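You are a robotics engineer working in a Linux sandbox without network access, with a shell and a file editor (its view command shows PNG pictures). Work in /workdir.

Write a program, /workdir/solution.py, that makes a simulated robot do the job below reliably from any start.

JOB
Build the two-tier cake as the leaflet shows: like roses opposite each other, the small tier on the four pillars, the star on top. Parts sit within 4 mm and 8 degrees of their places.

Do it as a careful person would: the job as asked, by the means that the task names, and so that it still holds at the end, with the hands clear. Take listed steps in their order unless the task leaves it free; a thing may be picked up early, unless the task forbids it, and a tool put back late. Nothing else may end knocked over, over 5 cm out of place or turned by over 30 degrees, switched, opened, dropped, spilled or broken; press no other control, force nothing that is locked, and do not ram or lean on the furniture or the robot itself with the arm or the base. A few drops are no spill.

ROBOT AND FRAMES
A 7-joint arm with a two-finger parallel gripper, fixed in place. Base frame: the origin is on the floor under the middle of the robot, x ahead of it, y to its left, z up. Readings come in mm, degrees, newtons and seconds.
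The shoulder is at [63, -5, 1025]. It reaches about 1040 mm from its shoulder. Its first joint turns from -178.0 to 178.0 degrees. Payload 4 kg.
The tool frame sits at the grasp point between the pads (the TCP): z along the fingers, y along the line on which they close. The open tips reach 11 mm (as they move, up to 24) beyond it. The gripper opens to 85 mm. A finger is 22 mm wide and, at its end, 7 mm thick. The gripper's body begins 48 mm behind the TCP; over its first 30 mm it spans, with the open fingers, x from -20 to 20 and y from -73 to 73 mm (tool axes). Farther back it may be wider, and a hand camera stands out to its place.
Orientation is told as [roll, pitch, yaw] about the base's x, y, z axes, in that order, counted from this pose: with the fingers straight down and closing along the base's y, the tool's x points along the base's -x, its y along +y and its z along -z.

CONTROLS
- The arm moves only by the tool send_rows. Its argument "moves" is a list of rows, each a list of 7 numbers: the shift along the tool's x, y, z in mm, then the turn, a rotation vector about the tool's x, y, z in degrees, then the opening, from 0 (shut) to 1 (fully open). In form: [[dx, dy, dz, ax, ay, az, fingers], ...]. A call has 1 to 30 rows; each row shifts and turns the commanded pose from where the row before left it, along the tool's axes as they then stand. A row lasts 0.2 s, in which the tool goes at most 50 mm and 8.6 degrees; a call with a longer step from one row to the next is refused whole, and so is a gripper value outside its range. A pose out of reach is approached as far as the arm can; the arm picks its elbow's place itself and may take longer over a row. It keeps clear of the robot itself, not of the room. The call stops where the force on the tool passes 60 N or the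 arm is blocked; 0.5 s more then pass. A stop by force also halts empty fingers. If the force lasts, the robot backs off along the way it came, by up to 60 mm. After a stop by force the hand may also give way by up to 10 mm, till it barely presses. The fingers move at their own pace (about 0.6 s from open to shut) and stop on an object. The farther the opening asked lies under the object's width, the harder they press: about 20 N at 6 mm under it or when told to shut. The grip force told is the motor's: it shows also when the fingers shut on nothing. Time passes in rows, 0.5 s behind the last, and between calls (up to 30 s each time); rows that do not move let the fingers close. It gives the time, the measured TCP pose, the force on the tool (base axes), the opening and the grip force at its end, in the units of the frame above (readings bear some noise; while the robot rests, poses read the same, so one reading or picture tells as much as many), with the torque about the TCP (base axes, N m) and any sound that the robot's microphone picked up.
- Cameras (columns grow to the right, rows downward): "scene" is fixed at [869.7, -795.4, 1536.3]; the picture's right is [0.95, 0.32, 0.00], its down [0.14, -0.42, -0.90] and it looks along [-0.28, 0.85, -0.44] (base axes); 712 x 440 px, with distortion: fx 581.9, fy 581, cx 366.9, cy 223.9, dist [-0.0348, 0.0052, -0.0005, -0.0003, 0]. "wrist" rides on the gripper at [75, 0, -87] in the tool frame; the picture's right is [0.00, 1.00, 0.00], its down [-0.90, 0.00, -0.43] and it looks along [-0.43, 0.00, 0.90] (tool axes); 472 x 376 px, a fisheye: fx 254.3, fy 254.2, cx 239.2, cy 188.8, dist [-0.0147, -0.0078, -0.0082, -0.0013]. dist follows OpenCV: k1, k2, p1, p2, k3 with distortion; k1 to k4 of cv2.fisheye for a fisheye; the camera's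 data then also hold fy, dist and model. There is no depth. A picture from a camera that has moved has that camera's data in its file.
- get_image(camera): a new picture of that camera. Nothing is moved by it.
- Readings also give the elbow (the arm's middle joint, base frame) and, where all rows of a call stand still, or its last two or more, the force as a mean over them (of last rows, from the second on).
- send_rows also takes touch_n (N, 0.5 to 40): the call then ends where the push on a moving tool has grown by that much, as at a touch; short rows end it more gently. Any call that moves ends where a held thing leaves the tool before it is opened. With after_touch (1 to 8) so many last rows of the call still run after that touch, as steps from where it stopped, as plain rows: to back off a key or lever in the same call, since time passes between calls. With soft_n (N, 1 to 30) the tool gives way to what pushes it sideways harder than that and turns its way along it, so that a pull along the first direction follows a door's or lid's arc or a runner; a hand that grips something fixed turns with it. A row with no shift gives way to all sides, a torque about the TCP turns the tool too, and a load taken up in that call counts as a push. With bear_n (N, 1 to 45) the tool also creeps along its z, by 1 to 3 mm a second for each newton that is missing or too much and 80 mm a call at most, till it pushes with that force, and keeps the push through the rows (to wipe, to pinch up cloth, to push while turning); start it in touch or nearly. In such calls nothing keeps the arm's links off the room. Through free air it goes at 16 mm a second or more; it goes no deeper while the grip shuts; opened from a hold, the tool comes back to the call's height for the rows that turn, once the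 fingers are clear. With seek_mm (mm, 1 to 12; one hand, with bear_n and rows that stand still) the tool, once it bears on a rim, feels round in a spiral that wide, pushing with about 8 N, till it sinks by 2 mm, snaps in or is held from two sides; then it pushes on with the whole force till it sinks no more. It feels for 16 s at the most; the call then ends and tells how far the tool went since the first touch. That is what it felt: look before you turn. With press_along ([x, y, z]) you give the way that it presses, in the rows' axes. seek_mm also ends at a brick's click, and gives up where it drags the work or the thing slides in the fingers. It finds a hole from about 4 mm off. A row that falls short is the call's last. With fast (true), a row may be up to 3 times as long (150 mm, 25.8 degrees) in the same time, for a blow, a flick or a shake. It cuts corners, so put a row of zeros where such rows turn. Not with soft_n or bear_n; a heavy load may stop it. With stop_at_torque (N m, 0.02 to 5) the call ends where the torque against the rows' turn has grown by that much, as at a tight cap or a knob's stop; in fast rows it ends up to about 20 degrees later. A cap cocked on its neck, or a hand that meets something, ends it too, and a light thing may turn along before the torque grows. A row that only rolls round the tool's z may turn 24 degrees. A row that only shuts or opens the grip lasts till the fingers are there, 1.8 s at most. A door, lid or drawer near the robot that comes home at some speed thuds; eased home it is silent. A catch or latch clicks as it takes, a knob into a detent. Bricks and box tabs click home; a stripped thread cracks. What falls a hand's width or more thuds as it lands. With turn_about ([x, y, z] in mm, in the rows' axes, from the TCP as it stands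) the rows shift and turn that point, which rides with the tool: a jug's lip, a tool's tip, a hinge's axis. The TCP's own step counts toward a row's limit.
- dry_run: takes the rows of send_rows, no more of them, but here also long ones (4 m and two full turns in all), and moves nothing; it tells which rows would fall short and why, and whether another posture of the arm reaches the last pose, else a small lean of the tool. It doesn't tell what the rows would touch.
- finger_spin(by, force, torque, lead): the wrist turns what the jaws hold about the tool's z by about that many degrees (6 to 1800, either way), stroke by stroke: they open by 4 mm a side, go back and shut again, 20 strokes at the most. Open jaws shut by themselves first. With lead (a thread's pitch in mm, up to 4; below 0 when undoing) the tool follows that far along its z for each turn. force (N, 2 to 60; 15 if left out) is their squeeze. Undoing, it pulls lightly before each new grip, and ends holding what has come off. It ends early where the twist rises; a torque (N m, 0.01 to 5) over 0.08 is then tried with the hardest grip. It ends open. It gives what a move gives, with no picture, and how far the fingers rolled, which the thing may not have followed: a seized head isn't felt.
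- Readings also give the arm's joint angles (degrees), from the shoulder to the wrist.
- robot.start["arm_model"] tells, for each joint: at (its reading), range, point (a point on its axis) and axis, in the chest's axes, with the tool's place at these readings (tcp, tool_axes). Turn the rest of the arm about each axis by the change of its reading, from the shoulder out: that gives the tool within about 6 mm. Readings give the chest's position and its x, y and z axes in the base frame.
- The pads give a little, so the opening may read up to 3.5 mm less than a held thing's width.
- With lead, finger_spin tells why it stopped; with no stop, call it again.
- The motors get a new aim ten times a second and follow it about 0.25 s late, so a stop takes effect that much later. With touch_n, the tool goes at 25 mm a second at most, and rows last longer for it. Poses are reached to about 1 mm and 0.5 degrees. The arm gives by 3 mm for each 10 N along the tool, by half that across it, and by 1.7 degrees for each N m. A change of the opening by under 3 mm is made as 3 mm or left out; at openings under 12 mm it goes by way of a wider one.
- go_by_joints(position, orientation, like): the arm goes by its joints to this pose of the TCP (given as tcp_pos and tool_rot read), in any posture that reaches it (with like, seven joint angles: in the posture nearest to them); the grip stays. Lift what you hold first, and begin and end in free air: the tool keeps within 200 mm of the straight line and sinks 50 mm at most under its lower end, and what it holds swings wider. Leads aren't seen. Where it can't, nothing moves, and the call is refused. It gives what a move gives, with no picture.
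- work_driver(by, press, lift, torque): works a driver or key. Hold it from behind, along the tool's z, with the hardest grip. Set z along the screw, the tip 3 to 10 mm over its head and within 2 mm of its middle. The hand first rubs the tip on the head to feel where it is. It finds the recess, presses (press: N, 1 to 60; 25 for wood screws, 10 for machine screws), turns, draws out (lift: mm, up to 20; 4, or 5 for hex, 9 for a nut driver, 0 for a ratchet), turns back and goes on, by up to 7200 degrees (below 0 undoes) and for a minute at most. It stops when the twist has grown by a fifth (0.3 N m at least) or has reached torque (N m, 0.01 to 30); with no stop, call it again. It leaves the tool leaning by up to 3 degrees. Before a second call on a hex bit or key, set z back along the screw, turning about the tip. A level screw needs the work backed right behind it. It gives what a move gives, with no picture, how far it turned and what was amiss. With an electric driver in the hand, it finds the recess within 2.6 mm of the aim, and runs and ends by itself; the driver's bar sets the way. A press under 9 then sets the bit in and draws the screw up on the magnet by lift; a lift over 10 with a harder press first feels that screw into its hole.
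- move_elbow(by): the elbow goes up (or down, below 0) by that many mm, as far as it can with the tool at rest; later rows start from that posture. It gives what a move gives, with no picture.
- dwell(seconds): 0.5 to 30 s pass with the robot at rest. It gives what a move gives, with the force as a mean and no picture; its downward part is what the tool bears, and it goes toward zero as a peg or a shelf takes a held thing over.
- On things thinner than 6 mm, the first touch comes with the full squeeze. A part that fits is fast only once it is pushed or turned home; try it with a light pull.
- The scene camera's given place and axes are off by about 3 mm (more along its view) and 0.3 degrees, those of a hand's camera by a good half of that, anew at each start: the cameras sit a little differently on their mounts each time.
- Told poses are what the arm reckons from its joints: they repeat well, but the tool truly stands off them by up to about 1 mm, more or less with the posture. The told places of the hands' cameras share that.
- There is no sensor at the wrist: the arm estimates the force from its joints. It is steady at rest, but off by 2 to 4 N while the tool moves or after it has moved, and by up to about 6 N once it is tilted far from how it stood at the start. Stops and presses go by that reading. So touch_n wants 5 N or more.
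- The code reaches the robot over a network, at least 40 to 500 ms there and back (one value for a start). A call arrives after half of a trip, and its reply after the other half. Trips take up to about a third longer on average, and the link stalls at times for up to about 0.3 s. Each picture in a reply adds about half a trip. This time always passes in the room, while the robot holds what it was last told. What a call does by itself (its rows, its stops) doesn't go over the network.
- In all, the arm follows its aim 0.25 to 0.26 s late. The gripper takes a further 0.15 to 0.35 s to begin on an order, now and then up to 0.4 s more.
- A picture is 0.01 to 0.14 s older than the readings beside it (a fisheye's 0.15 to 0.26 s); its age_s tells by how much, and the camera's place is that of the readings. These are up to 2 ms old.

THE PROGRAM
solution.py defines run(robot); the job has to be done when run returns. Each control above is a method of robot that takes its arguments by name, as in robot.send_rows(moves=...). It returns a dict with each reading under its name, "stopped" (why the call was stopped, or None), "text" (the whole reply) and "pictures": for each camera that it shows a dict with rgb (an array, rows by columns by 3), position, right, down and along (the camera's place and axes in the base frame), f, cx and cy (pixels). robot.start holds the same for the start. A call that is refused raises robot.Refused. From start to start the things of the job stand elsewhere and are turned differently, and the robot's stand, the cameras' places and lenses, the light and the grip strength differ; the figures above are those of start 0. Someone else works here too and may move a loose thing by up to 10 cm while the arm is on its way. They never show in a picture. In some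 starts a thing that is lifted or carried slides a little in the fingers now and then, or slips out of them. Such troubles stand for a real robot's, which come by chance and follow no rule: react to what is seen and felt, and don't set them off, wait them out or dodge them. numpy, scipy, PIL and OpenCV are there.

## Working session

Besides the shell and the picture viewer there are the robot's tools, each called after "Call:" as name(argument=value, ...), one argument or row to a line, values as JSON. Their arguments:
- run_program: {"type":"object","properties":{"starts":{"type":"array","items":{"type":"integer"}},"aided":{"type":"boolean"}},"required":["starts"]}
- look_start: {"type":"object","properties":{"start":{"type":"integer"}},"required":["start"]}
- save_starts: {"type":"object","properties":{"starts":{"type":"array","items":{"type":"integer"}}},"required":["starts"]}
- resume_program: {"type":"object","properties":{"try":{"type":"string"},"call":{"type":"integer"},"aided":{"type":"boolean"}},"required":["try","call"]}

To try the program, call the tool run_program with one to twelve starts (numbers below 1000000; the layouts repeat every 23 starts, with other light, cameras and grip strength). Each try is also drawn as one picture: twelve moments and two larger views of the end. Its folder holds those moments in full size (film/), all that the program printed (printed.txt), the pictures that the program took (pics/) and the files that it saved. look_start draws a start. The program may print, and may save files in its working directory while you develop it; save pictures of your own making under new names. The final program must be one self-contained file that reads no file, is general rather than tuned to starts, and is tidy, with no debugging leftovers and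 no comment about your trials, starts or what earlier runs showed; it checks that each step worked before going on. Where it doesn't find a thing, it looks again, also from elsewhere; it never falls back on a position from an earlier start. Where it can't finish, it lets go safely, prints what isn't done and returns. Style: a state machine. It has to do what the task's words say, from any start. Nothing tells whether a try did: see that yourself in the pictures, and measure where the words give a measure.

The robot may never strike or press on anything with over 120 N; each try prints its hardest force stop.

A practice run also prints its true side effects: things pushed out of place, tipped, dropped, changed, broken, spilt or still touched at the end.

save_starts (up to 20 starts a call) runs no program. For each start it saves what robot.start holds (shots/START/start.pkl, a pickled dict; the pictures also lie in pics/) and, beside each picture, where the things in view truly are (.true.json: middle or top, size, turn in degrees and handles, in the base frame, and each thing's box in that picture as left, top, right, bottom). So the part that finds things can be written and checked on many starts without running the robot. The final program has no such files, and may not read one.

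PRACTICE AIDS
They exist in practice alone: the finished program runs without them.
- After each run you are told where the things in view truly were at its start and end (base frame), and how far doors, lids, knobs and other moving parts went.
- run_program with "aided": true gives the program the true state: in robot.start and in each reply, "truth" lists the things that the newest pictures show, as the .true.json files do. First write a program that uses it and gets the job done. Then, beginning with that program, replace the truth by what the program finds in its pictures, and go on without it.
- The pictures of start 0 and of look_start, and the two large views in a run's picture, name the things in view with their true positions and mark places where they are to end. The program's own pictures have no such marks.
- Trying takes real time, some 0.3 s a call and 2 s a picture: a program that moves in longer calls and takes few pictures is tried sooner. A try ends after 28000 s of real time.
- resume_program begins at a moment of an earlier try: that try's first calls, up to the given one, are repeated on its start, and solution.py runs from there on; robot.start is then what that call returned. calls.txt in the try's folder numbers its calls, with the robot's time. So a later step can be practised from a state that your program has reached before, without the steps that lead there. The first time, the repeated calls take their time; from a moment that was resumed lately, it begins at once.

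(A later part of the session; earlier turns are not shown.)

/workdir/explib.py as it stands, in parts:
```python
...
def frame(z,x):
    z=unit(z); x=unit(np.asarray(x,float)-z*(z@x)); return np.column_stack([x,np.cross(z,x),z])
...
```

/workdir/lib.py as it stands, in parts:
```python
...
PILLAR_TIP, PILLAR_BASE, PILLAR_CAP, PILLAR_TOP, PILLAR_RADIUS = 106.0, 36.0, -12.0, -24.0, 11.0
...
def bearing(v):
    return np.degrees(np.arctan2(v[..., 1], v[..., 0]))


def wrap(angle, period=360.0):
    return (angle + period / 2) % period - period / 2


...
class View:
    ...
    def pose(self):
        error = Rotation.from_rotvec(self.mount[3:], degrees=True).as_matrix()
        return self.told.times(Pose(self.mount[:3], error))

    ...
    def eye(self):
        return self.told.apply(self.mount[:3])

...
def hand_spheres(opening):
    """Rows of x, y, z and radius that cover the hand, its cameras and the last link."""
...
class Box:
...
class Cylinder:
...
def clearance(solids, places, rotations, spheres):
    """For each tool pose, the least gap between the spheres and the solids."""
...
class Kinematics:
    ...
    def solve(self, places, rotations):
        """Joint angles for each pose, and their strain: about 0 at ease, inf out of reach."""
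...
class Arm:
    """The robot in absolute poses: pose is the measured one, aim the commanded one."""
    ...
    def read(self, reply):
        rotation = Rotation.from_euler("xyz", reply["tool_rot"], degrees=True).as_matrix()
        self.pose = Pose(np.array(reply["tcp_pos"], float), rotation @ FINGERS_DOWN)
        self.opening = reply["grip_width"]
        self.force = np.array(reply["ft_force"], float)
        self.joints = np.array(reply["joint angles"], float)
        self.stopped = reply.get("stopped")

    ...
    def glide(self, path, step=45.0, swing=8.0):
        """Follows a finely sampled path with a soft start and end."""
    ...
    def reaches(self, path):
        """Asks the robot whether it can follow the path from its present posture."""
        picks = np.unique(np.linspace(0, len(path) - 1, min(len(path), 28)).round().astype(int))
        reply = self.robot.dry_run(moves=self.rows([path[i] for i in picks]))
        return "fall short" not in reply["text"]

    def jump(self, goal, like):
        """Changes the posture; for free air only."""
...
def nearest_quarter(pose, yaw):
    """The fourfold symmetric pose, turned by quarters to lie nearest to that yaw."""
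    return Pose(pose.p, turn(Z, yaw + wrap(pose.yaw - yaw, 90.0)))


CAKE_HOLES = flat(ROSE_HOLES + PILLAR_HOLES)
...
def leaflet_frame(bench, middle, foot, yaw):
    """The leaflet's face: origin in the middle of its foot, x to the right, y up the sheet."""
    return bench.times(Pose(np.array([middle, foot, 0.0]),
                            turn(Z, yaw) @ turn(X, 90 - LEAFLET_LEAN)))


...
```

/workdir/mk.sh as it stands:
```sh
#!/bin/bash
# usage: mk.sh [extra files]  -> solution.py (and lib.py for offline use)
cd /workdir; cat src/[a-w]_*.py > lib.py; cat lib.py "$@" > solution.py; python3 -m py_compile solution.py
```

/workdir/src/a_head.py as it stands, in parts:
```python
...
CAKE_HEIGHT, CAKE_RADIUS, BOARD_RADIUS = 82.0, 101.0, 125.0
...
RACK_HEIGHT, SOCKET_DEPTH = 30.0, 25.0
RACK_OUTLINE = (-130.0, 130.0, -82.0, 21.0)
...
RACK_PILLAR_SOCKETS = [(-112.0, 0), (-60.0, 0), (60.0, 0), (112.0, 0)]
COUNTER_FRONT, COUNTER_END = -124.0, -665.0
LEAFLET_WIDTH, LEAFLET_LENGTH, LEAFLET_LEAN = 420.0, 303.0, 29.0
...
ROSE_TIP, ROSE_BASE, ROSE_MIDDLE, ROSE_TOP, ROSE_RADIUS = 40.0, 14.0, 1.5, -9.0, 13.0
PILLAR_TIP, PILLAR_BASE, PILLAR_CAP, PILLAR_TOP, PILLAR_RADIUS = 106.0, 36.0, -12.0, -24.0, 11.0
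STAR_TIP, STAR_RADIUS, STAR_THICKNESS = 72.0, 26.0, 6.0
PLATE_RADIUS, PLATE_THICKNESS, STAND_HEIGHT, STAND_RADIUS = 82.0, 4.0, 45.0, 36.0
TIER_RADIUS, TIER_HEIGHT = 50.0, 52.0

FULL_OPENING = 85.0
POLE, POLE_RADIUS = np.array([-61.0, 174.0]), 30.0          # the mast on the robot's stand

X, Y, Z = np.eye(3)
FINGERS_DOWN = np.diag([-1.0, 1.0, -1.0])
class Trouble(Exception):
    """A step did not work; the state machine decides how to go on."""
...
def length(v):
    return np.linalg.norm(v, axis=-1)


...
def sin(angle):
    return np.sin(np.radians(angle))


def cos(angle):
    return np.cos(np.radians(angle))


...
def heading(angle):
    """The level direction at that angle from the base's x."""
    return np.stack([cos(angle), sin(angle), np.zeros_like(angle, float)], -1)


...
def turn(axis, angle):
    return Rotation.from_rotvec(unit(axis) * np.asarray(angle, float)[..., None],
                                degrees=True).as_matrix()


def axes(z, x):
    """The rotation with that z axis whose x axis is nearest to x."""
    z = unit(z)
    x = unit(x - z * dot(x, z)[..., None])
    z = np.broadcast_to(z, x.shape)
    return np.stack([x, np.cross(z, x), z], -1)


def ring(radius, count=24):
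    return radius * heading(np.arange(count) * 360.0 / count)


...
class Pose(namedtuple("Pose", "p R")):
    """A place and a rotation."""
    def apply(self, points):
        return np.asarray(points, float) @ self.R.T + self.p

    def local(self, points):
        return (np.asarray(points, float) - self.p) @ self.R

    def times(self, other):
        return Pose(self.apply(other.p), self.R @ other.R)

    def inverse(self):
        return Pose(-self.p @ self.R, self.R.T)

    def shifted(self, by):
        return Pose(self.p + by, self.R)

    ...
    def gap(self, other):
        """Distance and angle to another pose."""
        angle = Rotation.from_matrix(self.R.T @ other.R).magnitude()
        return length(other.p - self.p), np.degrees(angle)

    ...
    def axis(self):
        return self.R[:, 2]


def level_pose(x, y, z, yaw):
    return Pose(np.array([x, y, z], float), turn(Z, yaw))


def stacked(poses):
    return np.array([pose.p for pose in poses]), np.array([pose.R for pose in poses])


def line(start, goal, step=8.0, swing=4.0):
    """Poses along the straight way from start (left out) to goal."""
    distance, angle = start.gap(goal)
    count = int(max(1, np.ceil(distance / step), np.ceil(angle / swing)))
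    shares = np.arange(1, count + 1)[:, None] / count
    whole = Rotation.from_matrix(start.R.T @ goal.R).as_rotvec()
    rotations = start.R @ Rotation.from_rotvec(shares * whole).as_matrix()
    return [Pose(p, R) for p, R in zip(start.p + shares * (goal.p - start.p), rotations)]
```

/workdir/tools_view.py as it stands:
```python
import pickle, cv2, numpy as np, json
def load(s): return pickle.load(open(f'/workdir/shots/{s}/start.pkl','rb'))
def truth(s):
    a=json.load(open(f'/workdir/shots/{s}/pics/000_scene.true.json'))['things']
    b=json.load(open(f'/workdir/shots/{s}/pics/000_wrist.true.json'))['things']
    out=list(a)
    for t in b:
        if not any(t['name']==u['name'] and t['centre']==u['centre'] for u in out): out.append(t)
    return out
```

View /workdir/v/a.png

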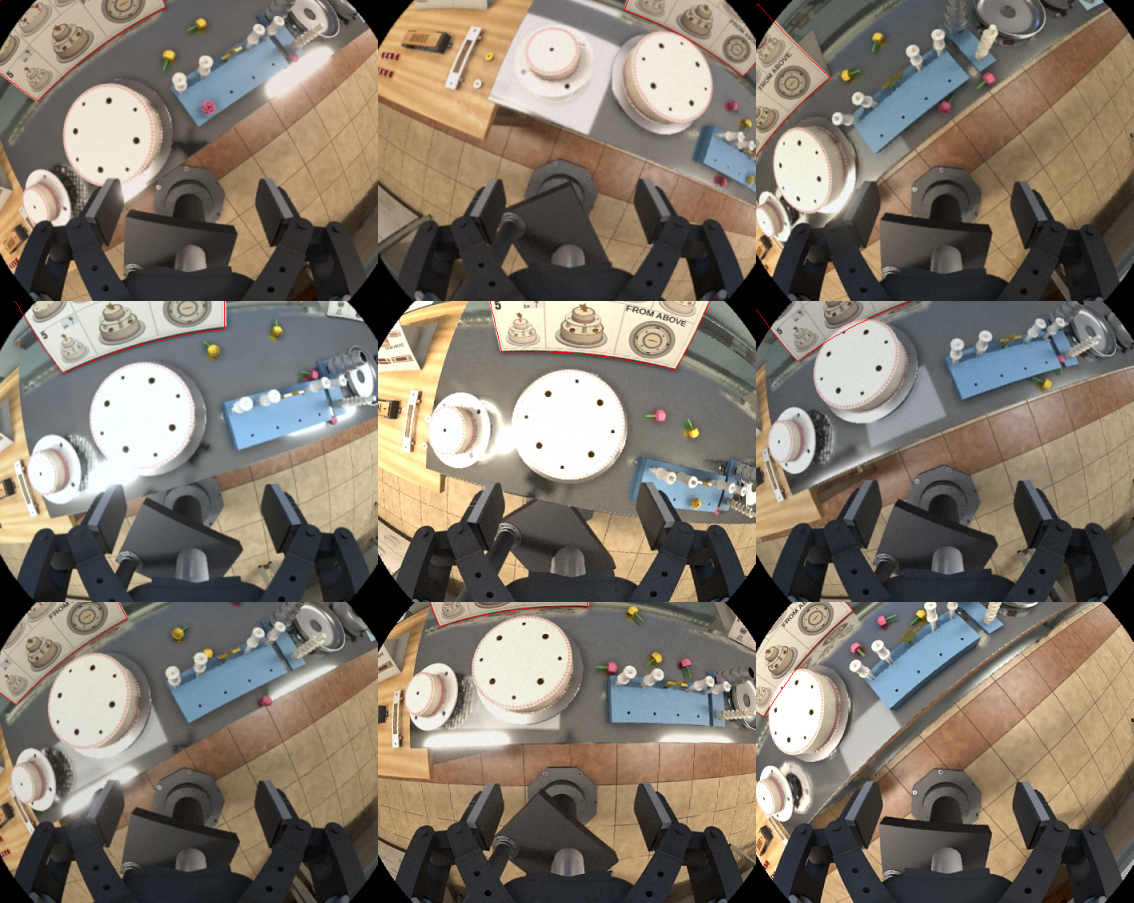

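```bash
cd /workdir && cat > src/g_plan.py <<'E'
# --------------------------------------------------------------------------------------
# The parts and the room
# --------------------------------------------------------------------------------------
class Kind:
    """A sort of part: round pieces (start, end, radius) on its axis and ways to hold it."""

    def __init__(self, name, width, pieces, slants=(), depths=(), offsets=(0,)):
        self.name, self.width, self.pieces = name, width, pieces
        self.slants, self.depths, self.offsets = slants, depths, offsets
        self.tip = pieces[-1][1]
        self.points = np.concatenate([
            ring(radius, 12 if radius < 30 else 36) + along * Z for start, end, radius in pieces
            for along in np.linspace(start, end, 2 + int((end - start) / 15))])

    def solids(self, pose):
        return [Cylinder(pose.p, pose.axis, radius, start, end)
                for start, end, radius in self.pieces]


# Slants are angles from the fingers to the part's axis, each with its cost. They are those
# at which the wrist camera sees the tip.
ROSE = Kind("rose", 26.0, [(ROSE_TOP, ROSE_BASE - 5, ROSE_RADIUS), (ROSE_BASE - 5, ROSE_TIP, 2.5)],
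            slants={20: 0.0, 30: 0.2, 12: 0.3, 38: 0.7, -88: 0.2, -80: 0.4},
            depths={14: 0.0, 17: 0.1, 20: 0.4}, offsets=(0, -3, 3))
PILLAR = Kind("pillar", 22.0, [(PILLAR_TOP, PILLAR_CAP, 4.0), (PILLAR_CAP, PILLAR_BASE, 11.0),
                               (PILLAR_BASE, PILLAR_TIP, 5.5)],
              slants={0: 0.0, 12: 0.5}, depths={0: 0.0, 8: 0.5})
STAR = Kind("star", STAR_THICKNESS, [(-STAR_RADIUS, STAR_RADIUS, STAR_RADIUS),
                                     (STAR_RADIUS, STAR_TIP, 2.5)],
            slants={20: 0.0, 28: 0.4}, depths={16: 0.0})
TIER = Kind("small tier", PLATE_THICKNESS, [(0.0, PLATE_THICKNESS, PLATE_RADIUS),
                                            (PLATE_THICKNESS, TIER_HEIGHT, TIER_RADIUS + 3)])

# A part in the hand; hold is its pose in the tool frame.
Load = namedtuple("Load", "kind hold")


def holds(kind, slants):
    """(cost, the part's pose in the tool frame) for each way to hold it."""
    return [(slants[slant] + kind.depths[depth] + abs(offset) / 10,
             Pose(np.array([offset, 0.0, depth]), turn(Y, slant)))
            for slant, depth, offset in itertools.product(slants, kind.depths, kind.offsets)]


def around(part, hold, rolls):
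    """The tool poses that hold the part in that way, rolled about the part's axis."""
    return [Pose(part.p, part.R @ roll).times(hold.inverse()) for roll in turn(Z, rolls)]


def upright(kind, tip, across=X):
    """The pose of a part that stands with its tip there."""
    return Pose(tip + kind.tip * Z, axes(-Z, across))


def fixtures(bench):
    """The furniture and the fixed things that stand by the rack."""
    left, right, front, back = RACK_OUTLINE
    far = 2000.0
    return [
        Box(bench, (COUNTER_END, far), (COUNTER_FRONT, far), (-far, 0)),
        Box(bench, (-far, COUNTER_END + 15), (-270, far), (-far, -20)),         # side table
        Box(bench, (COUNTER_END - 100, far), (425, far), (0, 315)),             # shelf
        Box(bench, (280, far), (205, far), (0, 290)),                           # other leaflet
        Box(bench, (left, right), (front, back), (0, RACK_HEIGHT)),
        Box(bench, (158, 212), (-80, 77), (0, 10)),                             # fountain's parts
        Cylinder(bench.apply([184, -48, 0]), Z, 14, 0, 152),
        Cylinder(bench.apply([184, 42, 0]), Z, 27, 0, 156),
        Cylinder(bench.apply([332, 12, 0]), Z, 95, 0, 45),
        Box(bench, (440, far), (COUNTER_FRONT, far), (0, 200)),
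    ]


def cake_solids(cake):
    return [Cylinder(cake.p, Z, CAKE_RADIUS + 2, -CAKE_HEIGHT, 1),
            Cylinder(cake.p, Z, BOARD_RADIUS, -CAKE_HEIGHT, 14 - CAKE_HEIGHT)]


def leaflet_solids(face):
    half = LEAFLET_WIDTH / 2 + 6
    return [Box(face, (-half, half), (0, LEAFLET_LENGTH + 6), (-120, 4))]


# --------------------------------------------------------------------------------------
# Planning
# --------------------------------------------------------------------------------------
class Planner:
    """Chooses poses and ways that are in reach and clear of things: {name: solids}."""

    def __init__(self, arm):
        self.arm, self.kinematics, self.things = arm, arm.kinematics, {}

    def gaps(self, poses, opening, load=None, ignored=()):
        """For each tool pose, how far the hand and its load stay from everything."""
        spheres = hand_spheres(opening)
        if load is not None:
            spheres = np.vstack([spheres, np.pad(load.hold.apply(load.kind.points), ((0, 0), (0, 1)))])
        solids = [solid for name, solids in self.things.items() if name not in ignored
                  for solid in solids]
        return clearance(solids, *stacked(poses), spheres)

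    def costs(self, options, opening, least, ample, load=None, ignored=()):
        """The cost of each option, a list of tool poses: inf if too tight or out of reach."""
        count = len(options[0])
        poses = [pose for option in options for pose in option]
        result = self.kinematics.strain(poses).reshape(-1, count).max(1)
        tightest = np.full(len(options), float(ample))
        for stage in range(count):
            alive = np.flatnonzero(np.isfinite(result))
            if len(alive):
                gaps = self.gaps([options[i][stage] for i in alive], opening, load, ignored)
                tightest[alive] = np.minimum(tightest[alive], gaps)
                result[tightest < least] = np.inf
        return result + 3 * ((ample - tightest) / (ample - least)) ** 2

    def detours(self, poses):
        """The cost of the wrist's turn from where it is to each pose."""
        joints = self.kinematics.solve(*stacked([self.arm.aim] + poses))[0]
        return np.abs(joints[1:] - joints[0])[:, 4:].max(1) / 180

    def viewpoint(self, eye, target, load=None):
        """A tool pose from which the camera, at or above eye, shows the target well."""
        rows = {-0.25: 0.0, -0.05: 0.1, -0.45: 0.3}
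        choices = list(itertools.product(rows, np.arange(0.0, 360.0, 20.0)))
        for rise in (0, 30, 60, 110):
            poses = [Pose(eye + rise * Z, axes(target - eye - rise * Z, heading(roll))
                          @ axes([0, row, 1], X).T).times(self.arm.camera.inverse())
                     for row, roll in choices]
            costs = self.costs([[pose] for pose in poses], self.arm.opening, 20, 35, load)
            costs += self.detours(poses) + [rows[row] for row, _ in choices]
            if costs.min() < 4:
                return poses[costs.argmin()]
        return None

    def ways(self, start, goal, level):
        """Curves from start to goal, the most direct first; level ones turn only about z."""
        joints = self.kinematics.solve(*stacked([start, goal]))[0]
        distance = length(goal.p - start.p)
        inward = -self.kinematics.outward((start.p + goal.p) / 2)
        for rise, pull, (early, late) in itertools.product(
                (0, 50, 110, 180, 270), (0, 110, -110), ((0, 1), (0.25, 0.75), (0.5, 1), (0, 0.5))):
            count = int(8 + (distance + 2 * rise) / 12 + np.abs(joints[1] - joints[0]).max() / 4)
            t = np.linspace(0, 1, count)[:, None]
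            top = max(start.p[2], goal.p[2]) + rise
            handles = [p + (top - p[2]) * Z * (rise > 0) + pull * inward for p in (start.p, goal.p)]
            places = ((1 - t) ** 3 * start.p + 3 * t * (1 - t) ** 2 * handles[0]
                      + 3 * t ** 2 * (1 - t) * handles[1] + t ** 3 * goal.p)
            share = np.clip((t - early) / (late - early), 0, 1)
            share = share ** 2 * (3 - 2 * share)
            if level or start.gap(goal)[1] < 25:
                whole = Rotation.from_matrix(start.R.T @ goal.R).as_rotvec()
                rotations = start.R @ Rotation.from_rotvec(share * whole).as_matrix()
            else:
                rotations = self.kinematics.rotations(joints[0] + share * (joints[1] - joints[0]))
            rotations[-1] = goal.R
            yield [Pose(p, R) for p, R in zip(places, rotations)]

    def route(self, start, goal, load):
        """A clear way from start (left out) to goal, or None."""
        ends = self.gaps([start, goal], self.arm.opening, load)
        for path in self.ways(start, goal, load is not None and load.kind is TIER):
            places, rotations = stacked(path)
            joints, strain = self.kinematics.solve(places, rotations)
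            entered = np.isfinite(strain).argmax()
            if (not np.isfinite(strain[entered:]).all()
                    or np.abs(np.diff(joints[entered:], axis=0)).max(initial=0) > 70):
                continue
            wanted = np.minimum(18, np.minimum(ends[0] - 2 + 0.2 * length(places - start.p),
                                               ends[1] - 2 + 0.2 * length(places - goal.p)))
            if (self.gaps(path, self.arm.opening, load) > wanted).all():
                return path[1:]
        return None

    def home(self):
        """An easy pose high over the counter's front."""
        outward = self.kinematics.outward(self.arm.aim.p)
        return Pose(self.kinematics.shoulder + 430 * outward + 190 * Z,
                    axes(-Z * cos(15) + outward * sin(15), outward))

    def travel(self, goal, load=None):
        """Moves through free air to the goal, if need be by way of another posture."""
        arm = self.arm
        path = self.route(arm.aim, goal, load)
        if path is None or not arm.reaches(path):
            if load is not None and load.kind is TIER:
                raise Trouble("no level way for the small tier")
            self.reset_posture(load)
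            path = self.route(arm.aim, goal, load)
            if path is None or not arm.reaches(path):
                raise Trouble("no clear way to the next pose")
        if not arm.glide(path):
            raise Trouble(f"the arm did not arrive ({arm.stopped})")

    def reset_posture(self, load):
        arm, home = self.arm, self.home()
        path = self.route(arm.aim, home, load)
        if path is None or not arm.reaches(path):
            path = self.route(arm.aim, Pose(home.p, arm.aim.R), load)
        if path is None or not (arm.glide(path) or arm.pose.p[2] > home.p[2] - 40):
            raise Trouble("no clear way up")
        arm.jump(home, self.kinematics.solve(*stacked([home]))[0][0])

    def pick_options(self, name, kind, part, hold, rolls, least):
        """The tool poses that take the part with that hold, and their costs."""
        grasps = around(part, hold, rolls)
        options = [[grasp, grasp.shifted(-18 * grasp.axis), grasp.shifted(-APPROACH * grasp.axis),
                    grasp.shifted(20 * Z), grasp.shifted(45 * Z)] for grasp in grasps]
        costs = self.costs(options, kind.width + SPARE_OPENING, least, least + 5, ignored=[name])
        return grasps, costs + self.detours(grasps) / 3

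    def insert_options(self, load, hole, depth, across=None):
        """The tool poses that hold the load with its tip in the hole's mouth, and their costs."""
        rolls = np.arange(0.0, 360.0, 10.0) if across is None else np.array([0.0, 180.0])
        tools = around(upright(load.kind, hole, X if across is None else across), load.hold, rolls)
        options = [[tool.shifted(-depth * Z), tool.shifted(-depth * Z - 30 * tool.axis + 10 * Z),
                    tool.shifted(HOVER * Z), tool.shifted(60 * Z)] for tool in tools]
        return tools, self.costs(options, load.kind.width + SPARE_OPENING, 4, 14)

    def lay_options(self, load, bench):
        """Tool poses that lay the load down on free parts of the counter, and their costs."""
        height = load.kind.width / 2 + 2
        lying = [Pose(bench.apply([x, y, height]), axes(heading(angle), side * Z))
                 for x, y, angle, side in itertools.product(
                     range(-110, 111, 44), range(80, 181, 33), np.arange(0.0, 360.0, 45.0), (-1, 1))]
        others = [solid for name, solids in self.things.items() if name != "counter"
                  for solid in solids]
        free = clearance(others, *stacked(lying), np.pad(load.kind.points, ((0, 0), (0, 1))))
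        tools = [part.times(load.hold.inverse()) for part in lying]
        options = [[tool, tool.shifted(-APPROACH * tool.axis), tool.shifted(45 * Z)] for tool in tools]
        costs = self.costs(options, load.kind.width + SPARE_OPENING, 1.5, 5)
        return tools, np.where(free > 20, costs + (np.maximum(60 - free, 0) / 25) ** 2, np.inf)

    def plan_pick(self, name, kind, part, slants, onward, rolls, least=2.0):
        """The cheapest (tool pose, hold) for which onward(load), a cost, is finite; or None."""
        best, best_cost = None, np.inf
        for cost, hold in sorted(holds(kind, slants), key=lambda entry: entry[0]):
            if cost >= best_cost:
                break
            grasps, costs = self.pick_options(name, kind, part, hold, rolls, least)
            cost += costs.min()
            if cost < best_cost:
                cost += onward(Load(kind, hold))
            if cost < best_cost:
                best, best_cost = (grasps[costs.argmin()], hold, cost), cost
        return best
E
python3 - <<'E'
s=open('/workdir/src/a_head.py').read()
s=s.replace('''FULL_OPENING = 85.0
''','''FULL_OPENING = 85.0
SPARE_OPENING = 11.0            # how much wider than a part the fingers come and go
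APPROACH, HOVER = 45.0, 20.0    # the last straight way to a part; a tip's height over its hole
''')
open('/workdir/src/a_head.py','w').write(s)
s=open('/workdir/src/g_plan.py').read()
s=s.replace('''    return [
        Box(bench, (COUNTER_END, far), (COUNTER_FRONT, far), (-far, 0)),
''','''    return {"counter": [Box(bench, (COUNTER_END, far), (COUNTER_FRONT, far), (-far, 0))], "fixed": [
''').replace('''(0, 200)),
    ]''','''(0, 200)),
    ]}''')
open('/workdir/src/g_plan.py','w').write(s)
E
./mk.sh dev/hooks.py dev/survey.py
cat > t5.py <<'E'
from offline import *
from tools_view import truth, load
import time,sys
class Fake:
    def __init__(s,st): s.start=st
def world(s):
    T=truth(s); st=[t for t in T if 'star' in t['name']][0]; B=level_pose(*st['centre'][:2],850,-45)
    arm=Arm(Fake(load(s))); P=Planner(arm); arm.aim=P.home()
    P.things.update(fixtures(B)); L=[t for t in T if 'large' in t['name']]
    cake=nearest_quarter(level_pose(*L[0]['centre'][:2],932,L[0]['yaw']),-45)
    P.things['cake']=cake_solids(cake); P.things['leaflet']=leaflet_solids(leaflet_frame(B,-280,max(215,B.local(cake.p)[1]+140),0))
    tier=Pose(B.apply([-541,0,45]),B.R); P.things['tier']=TIER.solids(tier)
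    for i,(x,y) in enumerate(RACK_PILLAR_SOCKETS): P.things['p%d'%i]=PILLAR.solids(upright(PILLAR,B.apply([x,y,5])))
    P.things['star']=STAR.solids(upright(STAR,B.apply([0,0,5])))
    R=[]
    for t in T:
        if 'rose' in t['name']:
            ax=heading(t['yaw']+90)*sin(t['tilt'])-Z*cos(t['tilt']); c=np.array(t['centre'])
            if 60<t['tilt']<80: c[2]+=2
            R.append((t['name'][0],Pose(c-15.5*ax,axes(ax,Z+.01*X)))); P.things['r%d'%(len(R)-1)]=ROSE.solids(R[-1][1])
    if s==7: R.append(('p',Pose(B.apply([120,31+4,13]),axes(heading(158.),Z)))); P.things['r3']=ROSE.solids(R[-1][1])
    return P,B,cake,tier,R
if __name__=='__main__':
  for s in range(23):
    P,B,cake,tier,R=world(s); t0=time.time(); out=[]
    for i,(c,r) in enumerate(R):
        res=[]
        for h in ((0,2) if c=='y' else (1,3)):
            hole=cake.apply(CAKE_HOLES[h])
            pl=P.plan_pick('r%d'%i,ROSE,r,ROSE.slants,lambda l:P.insert_options(l,hole,20)[1].min(),np.arange(0,360,15.))
            res.append('   --    ' if pl is None else '%3d/%2d %.1f'%(np.degrees(np.arctan2(pl[1].R[0,2],pl[1].R[2,2])).round(),pl[1].p[2],pl[2]))
        out.append(c+' '+' '.join(res))
    print('%2d'%s,' | '.join(out),'t%.0f'%(time.time()-t0))
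E
python3 t5.py
```

```text
 0 p    --        --     | p -80/20 2.2 -80/20 1.9 | y -88/20 7.7    --     | y  20/20 0.7  20/20 0.7 t4
 1 p -88/17 4.1 -88/17 4.3 | p -80/20 1.8 -80/20 2.1 | y    --        --     | y  30/20 1.7  30/20 1.7 t4
 2 p -80/20 2.0 -80/20 2.0 | p -80/20 2.2 -80/20 2.2 | y    --        --     | y    --     -80/17 3.1 t3
 3 p    --        --     | p    --        --     | y  30/20 4.3 -80/20 3.1 | y    --     -80/20 4.4 t3
 4 p -80/20 2.1 -80/20 2.0 | p    --        --     | y    --     -80/20 2.7 | y  38/20 5.5 -80/20 3.9 t3
 5 p -80/20 1.9 -80/20 2.3 | p -88/20 6.8 -88/20 7.0 | y    --        --     | y    --     -80/14 4.0 t3
 6 p    --        --     | p -88/20 7.0 -88/17 5.0 | y -80/20 4.0 -80/20 5.8 | y -88/20 9.2    --     t3
 7 p    --        --     | y    --        --     | y  38/20 3.1  38/20 3.1 | p    --        --     t3
 8 p  20/20 0.7  20/20 0.7 | p    --        --     | y -80/20 3.4 -80/20 4.0 | y -80/20 3.8 -80/20 4.4 t4
 9 p -80/20 2.1 -80/20 2.5 | p -80/20 2.4 -80/20 2.8 | y    --        --     | y    --        --     t4
10 p -80/20 2.4 -80/20 3.5 | p -88/20 6.5 -88/20 8.0 | y -88/17 2.1    --     | y -80/20 2.1 -80/20 2.5 t3
11 p    --        --     | p -80/20 1.8 -80/20 2.4 | y  20/20 0.7  20/20 0.7 | y -88/17 2.6    --     t4
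12 p    --        --     | p    --        --     | y    --        --     | y    --        --     t1
13 p -88/20 4.9 -88/17 4.1 | p    --        --     | y    --        --     | y  20/20 0.7  20/20 0.7 t4
14 p -88/20 7.2 -88/20 7.5 | p -80/20 1.8 -80/20 2.1 | y    --        --     | y    --        --     t3
15 p    --        --     | p -80/20 3.3 -80/20 3.2 | y -80/20 2.8    --     | y -80/17 2.3  38/20 5.9 t3
16 p -80/20 2.4 -80/20 2.3 | p    --        --     | y    --        --     t2
17 p    --        --     | p -80/20 3.7 -80/20 3.7 | y    --        --     | y    --     -80/20 3.4 t2
18 p -88/20 6.8 -88/20 6.5 | p -88/20 4.7 -88/20 4.4 | y    --        --     | y  30/20 4.8  30/20 4.8 t2
19 p -80/20 2.0 -80/20 2.3 | p    --        --     | y -80/20 2.9    --     | y -80/17 2.6    --     t3
20 p -80/20 2.0 -80/20 2.8 | p -88/20 4.4 -88/20 4.8 | y    --        --     | y    --        --     t2
21 p -80/20 3.1 -80/20 2.2 | p -88/20 4.6 -88/17 4.1 | y    --        --     | y    --        --     t2
22 p -88/17 5.4 -88/20 4.5 | p -80/20 2.7 -80/20 1.9 | y -80/20 3.6 -80/20 2.7 | y    --        --     t4
```

```bash
cd /workdir && python3 - <<'E'
s=open('src/g_plan.py').read()
a=s.index('class Kind:'); b=s.index('def around(')
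s=s[:a]+'''class Kind:
    """A sort of part, made of round pieces (start, end, radius) along its axis."""

    def __init__(self, name, pieces):
        self.name, self.pieces, self.tip = name, pieces, pieces[-1][1]
        self.spheres = np.pad(np.concatenate([
            ring(radius, 12 if radius < 30 else 36) + along * Z for start, end, radius in pieces
            for along in np.linspace(start, end, 2 + int((end - start) / 15))]), ((0, 0), (0, 1)))

    def solids(self, pose):
        return [Cylinder(pose.p, pose.axis, radius, start, end)
                for start, end, radius in self.pieces]


ROSE = Kind("rose", [(ROSE_TOP, ROSE_BASE - 5, ROSE_RADIUS), (ROSE_BASE - 5, ROSE_TIP, 2.5)])
PILLAR = Kind("pillar", [(PILLAR_TOP, PILLAR_CAP, 4.0), (PILLAR_CAP, PILLAR_BASE, PILLAR_RADIUS),
                         (PILLAR_BASE, PILLAR_TIP, 5.5)])
STAR = Kind("star", [(-STAR_RADIUS, STAR_RADIUS, STAR_RADIUS), (STAR_RADIUS, STAR_TIP, 2.5)])
TIER = Kind("small tier", [(0.0, PLATE_THICKNESS, PLATE_RADIUS),
                           (PLATE_THICKNESS, TIER_HEIGHT, TIER_RADIUS + 3)])

# A part in the hand: its pose in the tool frame and its width between the pads.
Load = namedtuple("Load", "kind hold width cost")


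def loads(kind, width, slants, depths, offsets=(0,), along=0.0):
    """Ways to hold a part by the point that far along its axis.

    Slants (from the fingers to the axis) and depths (beyond the TCP) come with their costs."""
    return [Load(kind, Pose(np.array([offset, 0.0, depth]), turn(Y, slant))
                 .times(Pose(-along * Z, np.eye(3))), width,
                 slants[slant] + depths[depth] + abs(offset) / 10)
            for slant, depth, offset in itertools.product(slants, depths, offsets)]


# For inserting, a part is held so that the wrist camera sees its tip. Any hold will do for
# laying it down somewhere better.
ANY_SLANT = {side * slant: abs(slant - 90) / 60 for side in (-1, 1) for slant in range(30, 166, 15)}
TO_INSERT = {
    ROSE: loads(ROSE, 26.0, {20: 0.0, 28: 0.2, 12: 0.3, 36: 0.7}, {14: 0.0, 17: 0.1, 20: 0.4}, (0, -3)),
    PILLAR: loads(PILLAR, 22.0, {0: 0.0, 12: 0.5}, {0: 0.0, 8: 0.5}),
    STAR: loads(STAR, STAR_THICKNESS, {20: 0.0, 28: 0.4}, {16: 0.0}),
}
TO_LAY = {
    ROSE: loads(ROSE, 26.0, ANY_SLANT, {17: 0.0, 20: 0.2, 23: 1.0})
    + loads(ROSE, 5.0, ANY_SLANT, {19: 2.0, 22: 2.3}, along=26.0),
}


'''+s[b:]
s=s.replace('''            spheres = np.vstack([spheres, np.pad(load.hold.apply(load.kind.points), ((0, 0), (0, 1)))])
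''','''            held = load.kind.spheres.copy()
            held[:, :3] = load.hold.apply(held[:, :3])
            spheres = np.vstack([spheres, held])
''')
a=s.index('    def pick_options(')
s=s[:a]+'''    def pick_options(self, name, parts, load, rolls, least=2.0):
        """The tool poses that take the part, at any of its poses, in that way; and their costs."""
        grasps = [grasp for part in parts for grasp in around(part, load.hold, rolls)]
        options = [[grasp, grasp.shifted(-18 * grasp.axis), grasp.shifted(-APPROACH * grasp.axis),
                    grasp.shifted(20 * Z), grasp.shifted(45 * Z)] for grasp in grasps]
        return grasps, load.cost + self.costs(options, load.width + SPARE_OPENING, least,
                                              least + 5, ignored=[name])

    def insert_options(self, load, hole, depth, across=None):
        """The tool poses that hold the load with its tip in the hole's mouth, and their costs."""
        rolls = np.arange(0.0, 360.0, 10.0) if across is None else np.array([0.0, 180.0])
        tools = around(upright(load.kind, hole, X if across is None else across), load.hold, rolls)
        options = [[tool.shifted(-depth * Z), tool.shifted(-depth * Z - 30 * tool.axis),
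                    tool.shifted(HOVER * Z), tool.shifted(60 * Z)] for tool in tools]
        return tools, self.costs(options, load.width + SPARE_OPENING, 4, 14)

    def resting_places(self, name, kind, bench):
        """Poses in which the part could lie free, with the cost of taking it up to insert it."""
        height = kind.pieces[1 if kind is PILLAR else 0][2] + 1.5
        spots = [(x, -52, RACK_HEIGHT + height) for x in range(-100, 101, 25)]
        spots += [(x, y, height) for x in range(-110, 111, 55) for y in (90, 130, 170)]
        parts = [Pose(bench.apply(spot), axes(heading(bench.yaw + angle), Z))
                 for spot in spots for angle in np.arange(0.0, 360.0, 22.5)]
        others = [solid for key, solids in self.things.items() for solid in solids
                  if key not in (name, "counter", "rack")]
        free = np.minimum(clearance(others, *stacked(parts), kind.spheres), 12 + 9 * clearance(
            self.things["rack"], *stacked(parts), kind.spheres))
        parts = [part for part, gap in zip(parts, free) if gap > 14]
        again = np.min([self.pick_options(name, parts, load, np.array([0.0, 180.0]))[1]
                        .reshape(-1, 2).min(1) for load in TO_INSERT[kind][4::2]], axis=0)
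        costs = np.minimum(again, 6.0) + (np.maximum(35 - free[free > 14], 0) / 20) ** 2
        order = np.argsort(costs)
        chosen = np.r_[order[:12], order[12::8]]
        return [parts[i] for i in chosen], costs[chosen]

    def lay_options(self, name, load, places):
        """The tool poses that lay the load at one of these resting places, and their costs."""
        tools, costs = self.pick_options(name, places[0], load._replace(cost=0.0),
                                         np.array([0.0, 180.0]))
        return tools, costs + np.repeat(places[1], 2)

    def plan_pick(self, name, part, choices, onward, rolls):
        """The cheapest (cost, tool pose, load), counting the cost onward(load); or None."""
        best = (np.inf, None, None)
        for load in sorted(choices, key=lambda load: load.cost):
            if load.cost >= best[0]:
                break
            grasps, costs = self.pick_options(name, [part], load, rolls)
            costs += self.detours(grasps) / 3
            if costs.min() < best[0]:
                best = min(best, (costs.min() + onward(load), grasps[costs.argmin()], load),
                           key=lambda plan: plan[0])
        return best if np.isfinite(best[0]) else None
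'''
a=s.index('    return {"counter"'); b=s.index('def cake_solids')
s=s[:a]+'''    return {
        "counter": [Box(bench, (COUNTER_END, far), (COUNTER_FRONT, far), (-far, 0))],
        "rack": [Box(bench, (left, right), (front, back), (0, RACK_HEIGHT))],
        "side table": [Box(bench, (-far, COUNTER_END + 15), (-270, far), (-far, -20))],
        "shelf": [Box(bench, (COUNTER_END - 100, far), (425, far), (0, 315))],
        "fountain kit": [Box(bench, (158, 212), (-80, 77), (0, 10)),
                         Cylinder(bench.apply([184, -48, 0]), Z, 14, 0, 152),
                         Cylinder(bench.apply([184, 42, 0]), Z, 27, 0, 156),
                         Cylinder(bench.apply([332, 12, 0]), Z, 95, 0, 45),
                         Box(bench, (440, far), (COUNTER_FRONT, far), (0, 200)),
                         Box(bench, (280, far), (205, far), (0, 290))],
    }


'''+s[b:]
open('src/g_plan.py','w').write(s)
s=open('t5.py').read()
a=s.index("if __name__")
s=s[:a]+'''if __name__=='__main__':
  sl=lambda l:np.degrees(np.arctan2(l.hold.R[0,2],l.hold.R[2,2])).round()
  for s in map(int,sys.argv[1:]) if len(sys.argv)>1 else range(23):
    P,B,cake,tier,R=world(s); t0=time.time(); out=[]
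    for i,(c,r) in enumerate(R):
        n='r%d'%i; hole=cake.apply(CAKE_HOLES[0 if c=='y' else 1])
        pl=P.plan_pick(n,r,TO_INSERT[ROSE],lambda l:P.insert_options(l,hole,20)[1].min(),np.arange(0,360,15.))
        if pl is not None and pl[0]<3.5: out.append('%s direct %d %.1f'%(c,sl(pl[2]),pl[0])); continue
        places=P.resting_places(n,ROSE,B)
        pl=P.plan_pick(n,r,TO_LAY[ROSE],lambda l:P.lay_options(n,l,places)[1].min(),np.arange(0,360,15.))
        if pl is None: out.append(c+' NONE %s'%B.local(r.p)); continue
        t,co=P.lay_options(n,pl[2],places); k=co.argmin(); q=places[0][k//2]
        out.append('%s lay %d w%d %.1f>(%d,%d,a%d %.1f)'%(c,sl(pl[2]),pl[2].width,pl[0],*B.local(q.p)[:2],wrap(bearing(q.axis)+45),places[1][k//2]))
    print('%2d'%s,' | '.join(out),'t%.0f'%(time.time()-t0),flush=True)
'''
open('t5.py','w').write(s)
E
./mk.sh dev/hooks.py dev/survey.py; export OMP_NUM_THREADS=1; (python3 t5.py 0 1 2 3 4 5 6 7 8 9 10 11 > /tmp/o1 &  python3 t5.py 12 13 14 15 16 17 18 19 20 21 22 > /tmp/o2; wait); cat /tmp/o1 /tmp/o2
```

```text
 0 p NONE [-17.9 -99.9  13. ] | p lay 75 w26 3.3>(0,170,a22 2.6) | y lay -90 w26 3.9>(-75,-52,a112 3.2) | y direct 20 0.7 t5
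 1 p lay -90 w26 2.6>(55,130,a0 2.4) | p lay -90 w26 2.7>(0,170,a22 2.6) | y NONE [25.8 48.7 13. ] | y direct 28 1.8 t7
 2 p lay 90 w26 2.8>(0,130,a22 2.6) | p lay 75 w26 3.1>(110,130,a0 2.4) | y NONE [100.5 -94.1  13. ] | y lay 75 w26 3.4>(-110,170,a157 2.8) t7
 3 p lay -105 w26 5.7>(110,130,a-22 2.7) | p NONE [ 45.5 -93.   15.8] | y lay -90 w26 2.9>(-55,170,a22 2.6) | y lay -90 w26 2.6>(0,130,a0 2.4) t9
 4 p lay 90 w26 3.0>(0,130,a-22 2.5) | p lay -120 w26 7.6>(110,170,a-180 6.0) | y lay -90 w26 3.4>(-110,170,a157 3.0) | y lay 60 w26 4.4>(110,130,a0 2.4) t9
 5 p lay -90 w26 2.7>(110,130,a0 2.4) | p lay -90 w26 3.8>(0,130,a0 2.6) | y lay -90 w5 4.9>(0,130,a0 2.6) | y lay -90 w26 2.8>(0,130,a0 2.6) t10
 6 p lay 75 w26 3.5>(55,130,a22 2.6) | p lay -90 w26 3.7>(-75,-52,a112 3.2) | y lay 75 w26 3.3>(-55,170,a45 2.8) | y lay 90 w26 4.5>(-75,-52,a112 3.2) t7
 7 p lay 30 w26 7.9>(55,90,a-22 2.4) | y lay 90 w26 2.7>(55,90,a-22 2.4) | y lay 75 w26 3.0>(55,90,a-22 2.4) | p NONE [120.  35.  13.] t8
 8 p direct 20 0.7 | p lay 60 w26 4.9>(110,170,a0 2.4) | y lay -90 w26 3.0>(0,170,a22 2.6) | y lay -90 w26 2.7>(55,90,a-22 2.4) t7
 9 p lay 90 w26 2.7>(0,130,a0 2.6) | p lay 90 w26 2.6>(55,170,a0 2.4) | y lay -90 w26 2.7>(0,130,a0 2.6) | y lay 90 w26 2.8>(55,130,a0 2.4) t10
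10 p lay 90 w26 2.7>(0,130,a0 2.6) | p lay -75 w26 4.5>(0,170,a22 2.6) | y lay -90 w26 2.6>(110,130,a0 2.4) | y direct 20 2.9 t7
11 p lay -105 w5 6.0>(55,130,a0 2.6) | p lay -90 w26 2.6>(110,130,a-22 2.4) | y direct 20 0.7 | y lay 90 w26 2.7>(110,170,a0 2.4) t9
12 p lay -105 w5 8.7>(0,130,a-135 6.0) | p NONE [144.9 -55.5  13. ] | y NONE [  76.8 -106.3   13. ] | y lay -90 w26 3.7>(-75,-52,a112 3.2) t6
13 p lay -90 w26 2.6>(0,130,a0 2.4) | p lay 105 w5 7.2>(0,90,a0 2.6) | y lay 90 w5 7.5>(55,130,a0 2.4) | y direct 20 0.7 t6
14 p lay -90 w26 4.1>(55,90,a-22 2.4) | p lay -90 w26 2.7>(110,130,a-22 2.4) | y lay 90 w26 2.7>(55,170,a0 2.4) | y NONE [  23.6 -105.8   15.8] t10
15 p NONE [-44.6 -98.   13. ] | p lay -90 w26 2.6>(55,170,a0 2.4) | y lay 90 w26 2.7>(55,170,a0 2.4) | y lay -90 w26 2.7>(55,170,a0 2.4) t8
16 p lay 90 w26 2.7>(55,90,a-22 2.5) | p lay 90 w26 3.9>(55,90,a-22 2.5) | y NONE [-13.9  38.2  13. ] t6
17 p lay -105 w5 8.8>(-110,130,a-22 6.0) | p lay -90 w26 3.0>(55,130,a22 2.6) | y lay -105 w26 4.7>(-110,170,a157 2.8) | y lay -75 w26 3.3>(0,130,a0 2.4) t8
18 p lay -90 w26 3.1>(0,130,a22 2.6) | p lay 90 w26 2.9>(-55,89,a-22 2.6) | y lay -105 w26 3.6>(-110,170,a157 2.9) | y lay -45 w26 5.2>(100,-51,a112 2.8) t8
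19 p lay 90 w26 2.8>(-55,129,a-22 2.6) | p lay 105 w26 3.1>(0,130,a-22 2.6) | y lay -90 w26 2.7>(110,130,a-22 2.4) | y lay -90 w26 2.9>(-55,129,a-22 2.6) t11
20 p lay -90 w26 2.6>(55,170,a0 2.4) | p lay -90 w26 2.6>(110,130,a0 2.4) | y NONE [-27.6 -95.9  13. ] | y lay 90 w26 2.6>(110,130,a0 2.4) t9
21 p lay 75 w26 3.5>(0,130,a22 2.6) | p lay -90 w26 3.5>(-75,-52,a112 3.2) | y lay 90 w5 10.6>(-50,-52,a-67 6.2) | y NONE [72.6 64.2 16. ] t6
22 p lay -90 w26 3.9>(55,90,a-22 2.7) | p lay 75 w26 3.3>(55,130,a22 2.6) | y lay 75 w26 3.3>(55,130,a22 2.6) | y lay 45 w26 6.8>(55,170,a22 2.4) t8
```

```bash
cd /workdir && cat > t6.py <<'E'
from t5 import *
for s in (0,4,12,17):
    P,B,cake,tier,R=world(s); print(s,B.p@heading(-45.),B.p@heading(45.))
    for k in list(P.things):
        if k[0]=='r' and k!='rack': del P.things[k]
    for x in (-75,-30,30,85):
        row=[]
        for a in (22,45,68,90,112,135,158):
            part=Pose(B.apply([x,-52,43]),axes(heading(B.yaw+a),Z))
            l=[l for l in TO_INSERT[ROSE] if abs(l.hold.R[0,2]-sin(28))<.01 and l.hold.p[2]==20 and l.hold.p[0]==-3][0]
            g=around(part,l.hold,np.array([0.,180]));g=min(g,key=lambda g:g.axis[2])
            q,st=P.kinematics.solve(*stacked([g,g.shifted(-45*g.axis),g.shifted(45*Z)]))
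            row.append('%4.1f(%3d,%3d) %4.1f'%(st.max(),q[1,3],q[1,5],P.gaps([g],37)[0]))
        print(' ',x,' | '.join(row))
E
python3 t6.py
```

```text
0 366.2813126546316 535.986940139403
  -75  0.8(129, 59)  4.3 |  inf(150, 47)  4.3 |  inf(154, 90)  4.3 |  1.5(138, 72)  4.3 |  0.2(116, 65)  4.3 |  0.1( 89, 82)  4.3 |  0.3( 59, 98) -7.5
  -30  0.7(130, 72)  4.3 |  inf(148, 53)  4.3 |  inf(148, 90)  4.3 |  0.7(131, 72)  4.3 |  0.1(107, 68)  4.3 |  0.1( 79, 86)  3.2 |  0.6( 45,106) -4.2
  30  0.6(130, 68) -4.2 |  inf(144, 59)  3.2 |  1.3(139, 65)  4.3 |  0.3(120, 57)  4.3 |  0.1( 95, 71)  4.3 |  0.1( 64, 93)  4.3 |  inf(  8,129)  4.2
  85  0.5(127, 64) -7.4 |  1.5(138, 60)  4.3 |  0.6(131, 63)  4.3 |  0.1(110, 58)  4.3 |  0.0( 83, 75)  4.3 |  0.2( 46,100) -8.6 |  inf(  0,129) -10.6
4 415.77878733768995 435.5777772109133
  -75  inf(148, 26)  4.3 |  inf(166, 88)  4.3 |  inf(156,103)  4.3 |  1.7(134, 47)  4.3 |  0.2(110, 73)  4.3 |  0.1( 85, 90)  4.3 |  0.5( 58,105) -7.5
  -30  inf(148, 33)  4.3 |  inf(160, 86)  4.3 |  inf(147,101)  4.3 |  0.6(126, 62)  4.3 |  0.1(101, 76)  4.3 |  0.1( 74, 95)  3.2 |  1.3( 42,111) -4.2
  30  inf(144, 39) -4.2 |  inf(151, 83)  3.2 |  1.2(137, 71)  4.3 |  0.2(114, 64)  4.3 |  0.1( 88, 80)  4.3 |  0.3( 57, 97)  4.3 |  inf(  0,135)  4.2
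  85  1.4(140, 64) -7.4 |  inf(142, 80)  4.3 |  0.5(127, 68)  4.3 |  0.1(103, 66)  4.3 |  0.1( 75, 85)  4.3 |  0.7( 35,107) -8.6 |  inf(  0,136) -10.6
12 366.2813126546316 535.986940139403
  -75  0.8(129, 59)  4.3 |  inf(150, 47)  4.3 |  inf(154, 90)  4.3 |  1.5(138, 72)  4.3 |  0.2(116, 65)  4.3 |  0.1( 89, 82)  4.3 |  0.3( 59, 98) -7.5
  -30  0.7(130, 72)  4.3 |  inf(148, 53)  4.3 |  inf(148, 90)  4.3 |  0.7(131, 72)  4.3 |  0.1(107, 68)  4.3 |  0.1( 79, 86)  3.2 |  0.6( 45,106) -4.2
  30  0.6(130, 68) -4.2 |  inf(144, 59)  3.2 |  1.3(139, 65)  4.3 |  0.3(120, 57)  4.3 |  0.1( 95, 71)  4.3 |  0.1( 64, 93)  4.3 |  inf(  8,129)  4.2
  85  0.5(127, 64) -7.4 |  1.5(138, 60)  4.3 |  0.6(131, 63)  4.3 |  0.1(110, 58)  4.3 |  0.0( 83, 75)  4.3 |  0.2( 46,100) -8.6 |  inf(  0,129) -10.6
17 265.8721497261419 535.986940139403
  -75  0.6(123, 65)  4.3 |  inf(147, 26)  4.3 |  inf(164, 85)  4.3 |  inf(154,102)  4.3 |  1.3(133, 61)  4.3 |  0.2(108, 73)  4.3 |  0.1( 82, 91) -7.5
  -30  0.7(127, 62)  4.3 |  inf(149, 36)  4.3 |  inf(161, 89)  4.3 |  inf(147,102)  4.3 |  0.6(125, 63)  4.3 |  0.1(100, 77)  3.2 |  0.2( 73, 96) -4.2
  30  0.7(129, 59) -4.2 |  inf(150, 48)  3.2 |  inf(154, 90)  4.3 |  1.4(138, 72)  4.3 |  0.2(115, 65)  4.3 |  0.1( 88, 82)  4.3 |  0.3( 58, 98)  4.2
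  85  0.7(130, 71) -7.4 |  inf(148, 55)  4.3 |  inf(146, 89)  4.3 |  0.6(128, 72)  4.3 |  0.1(105, 69)  4.3 |  0.1( 76, 88) -8.6 |  0.8( 39,109) -10.6
```

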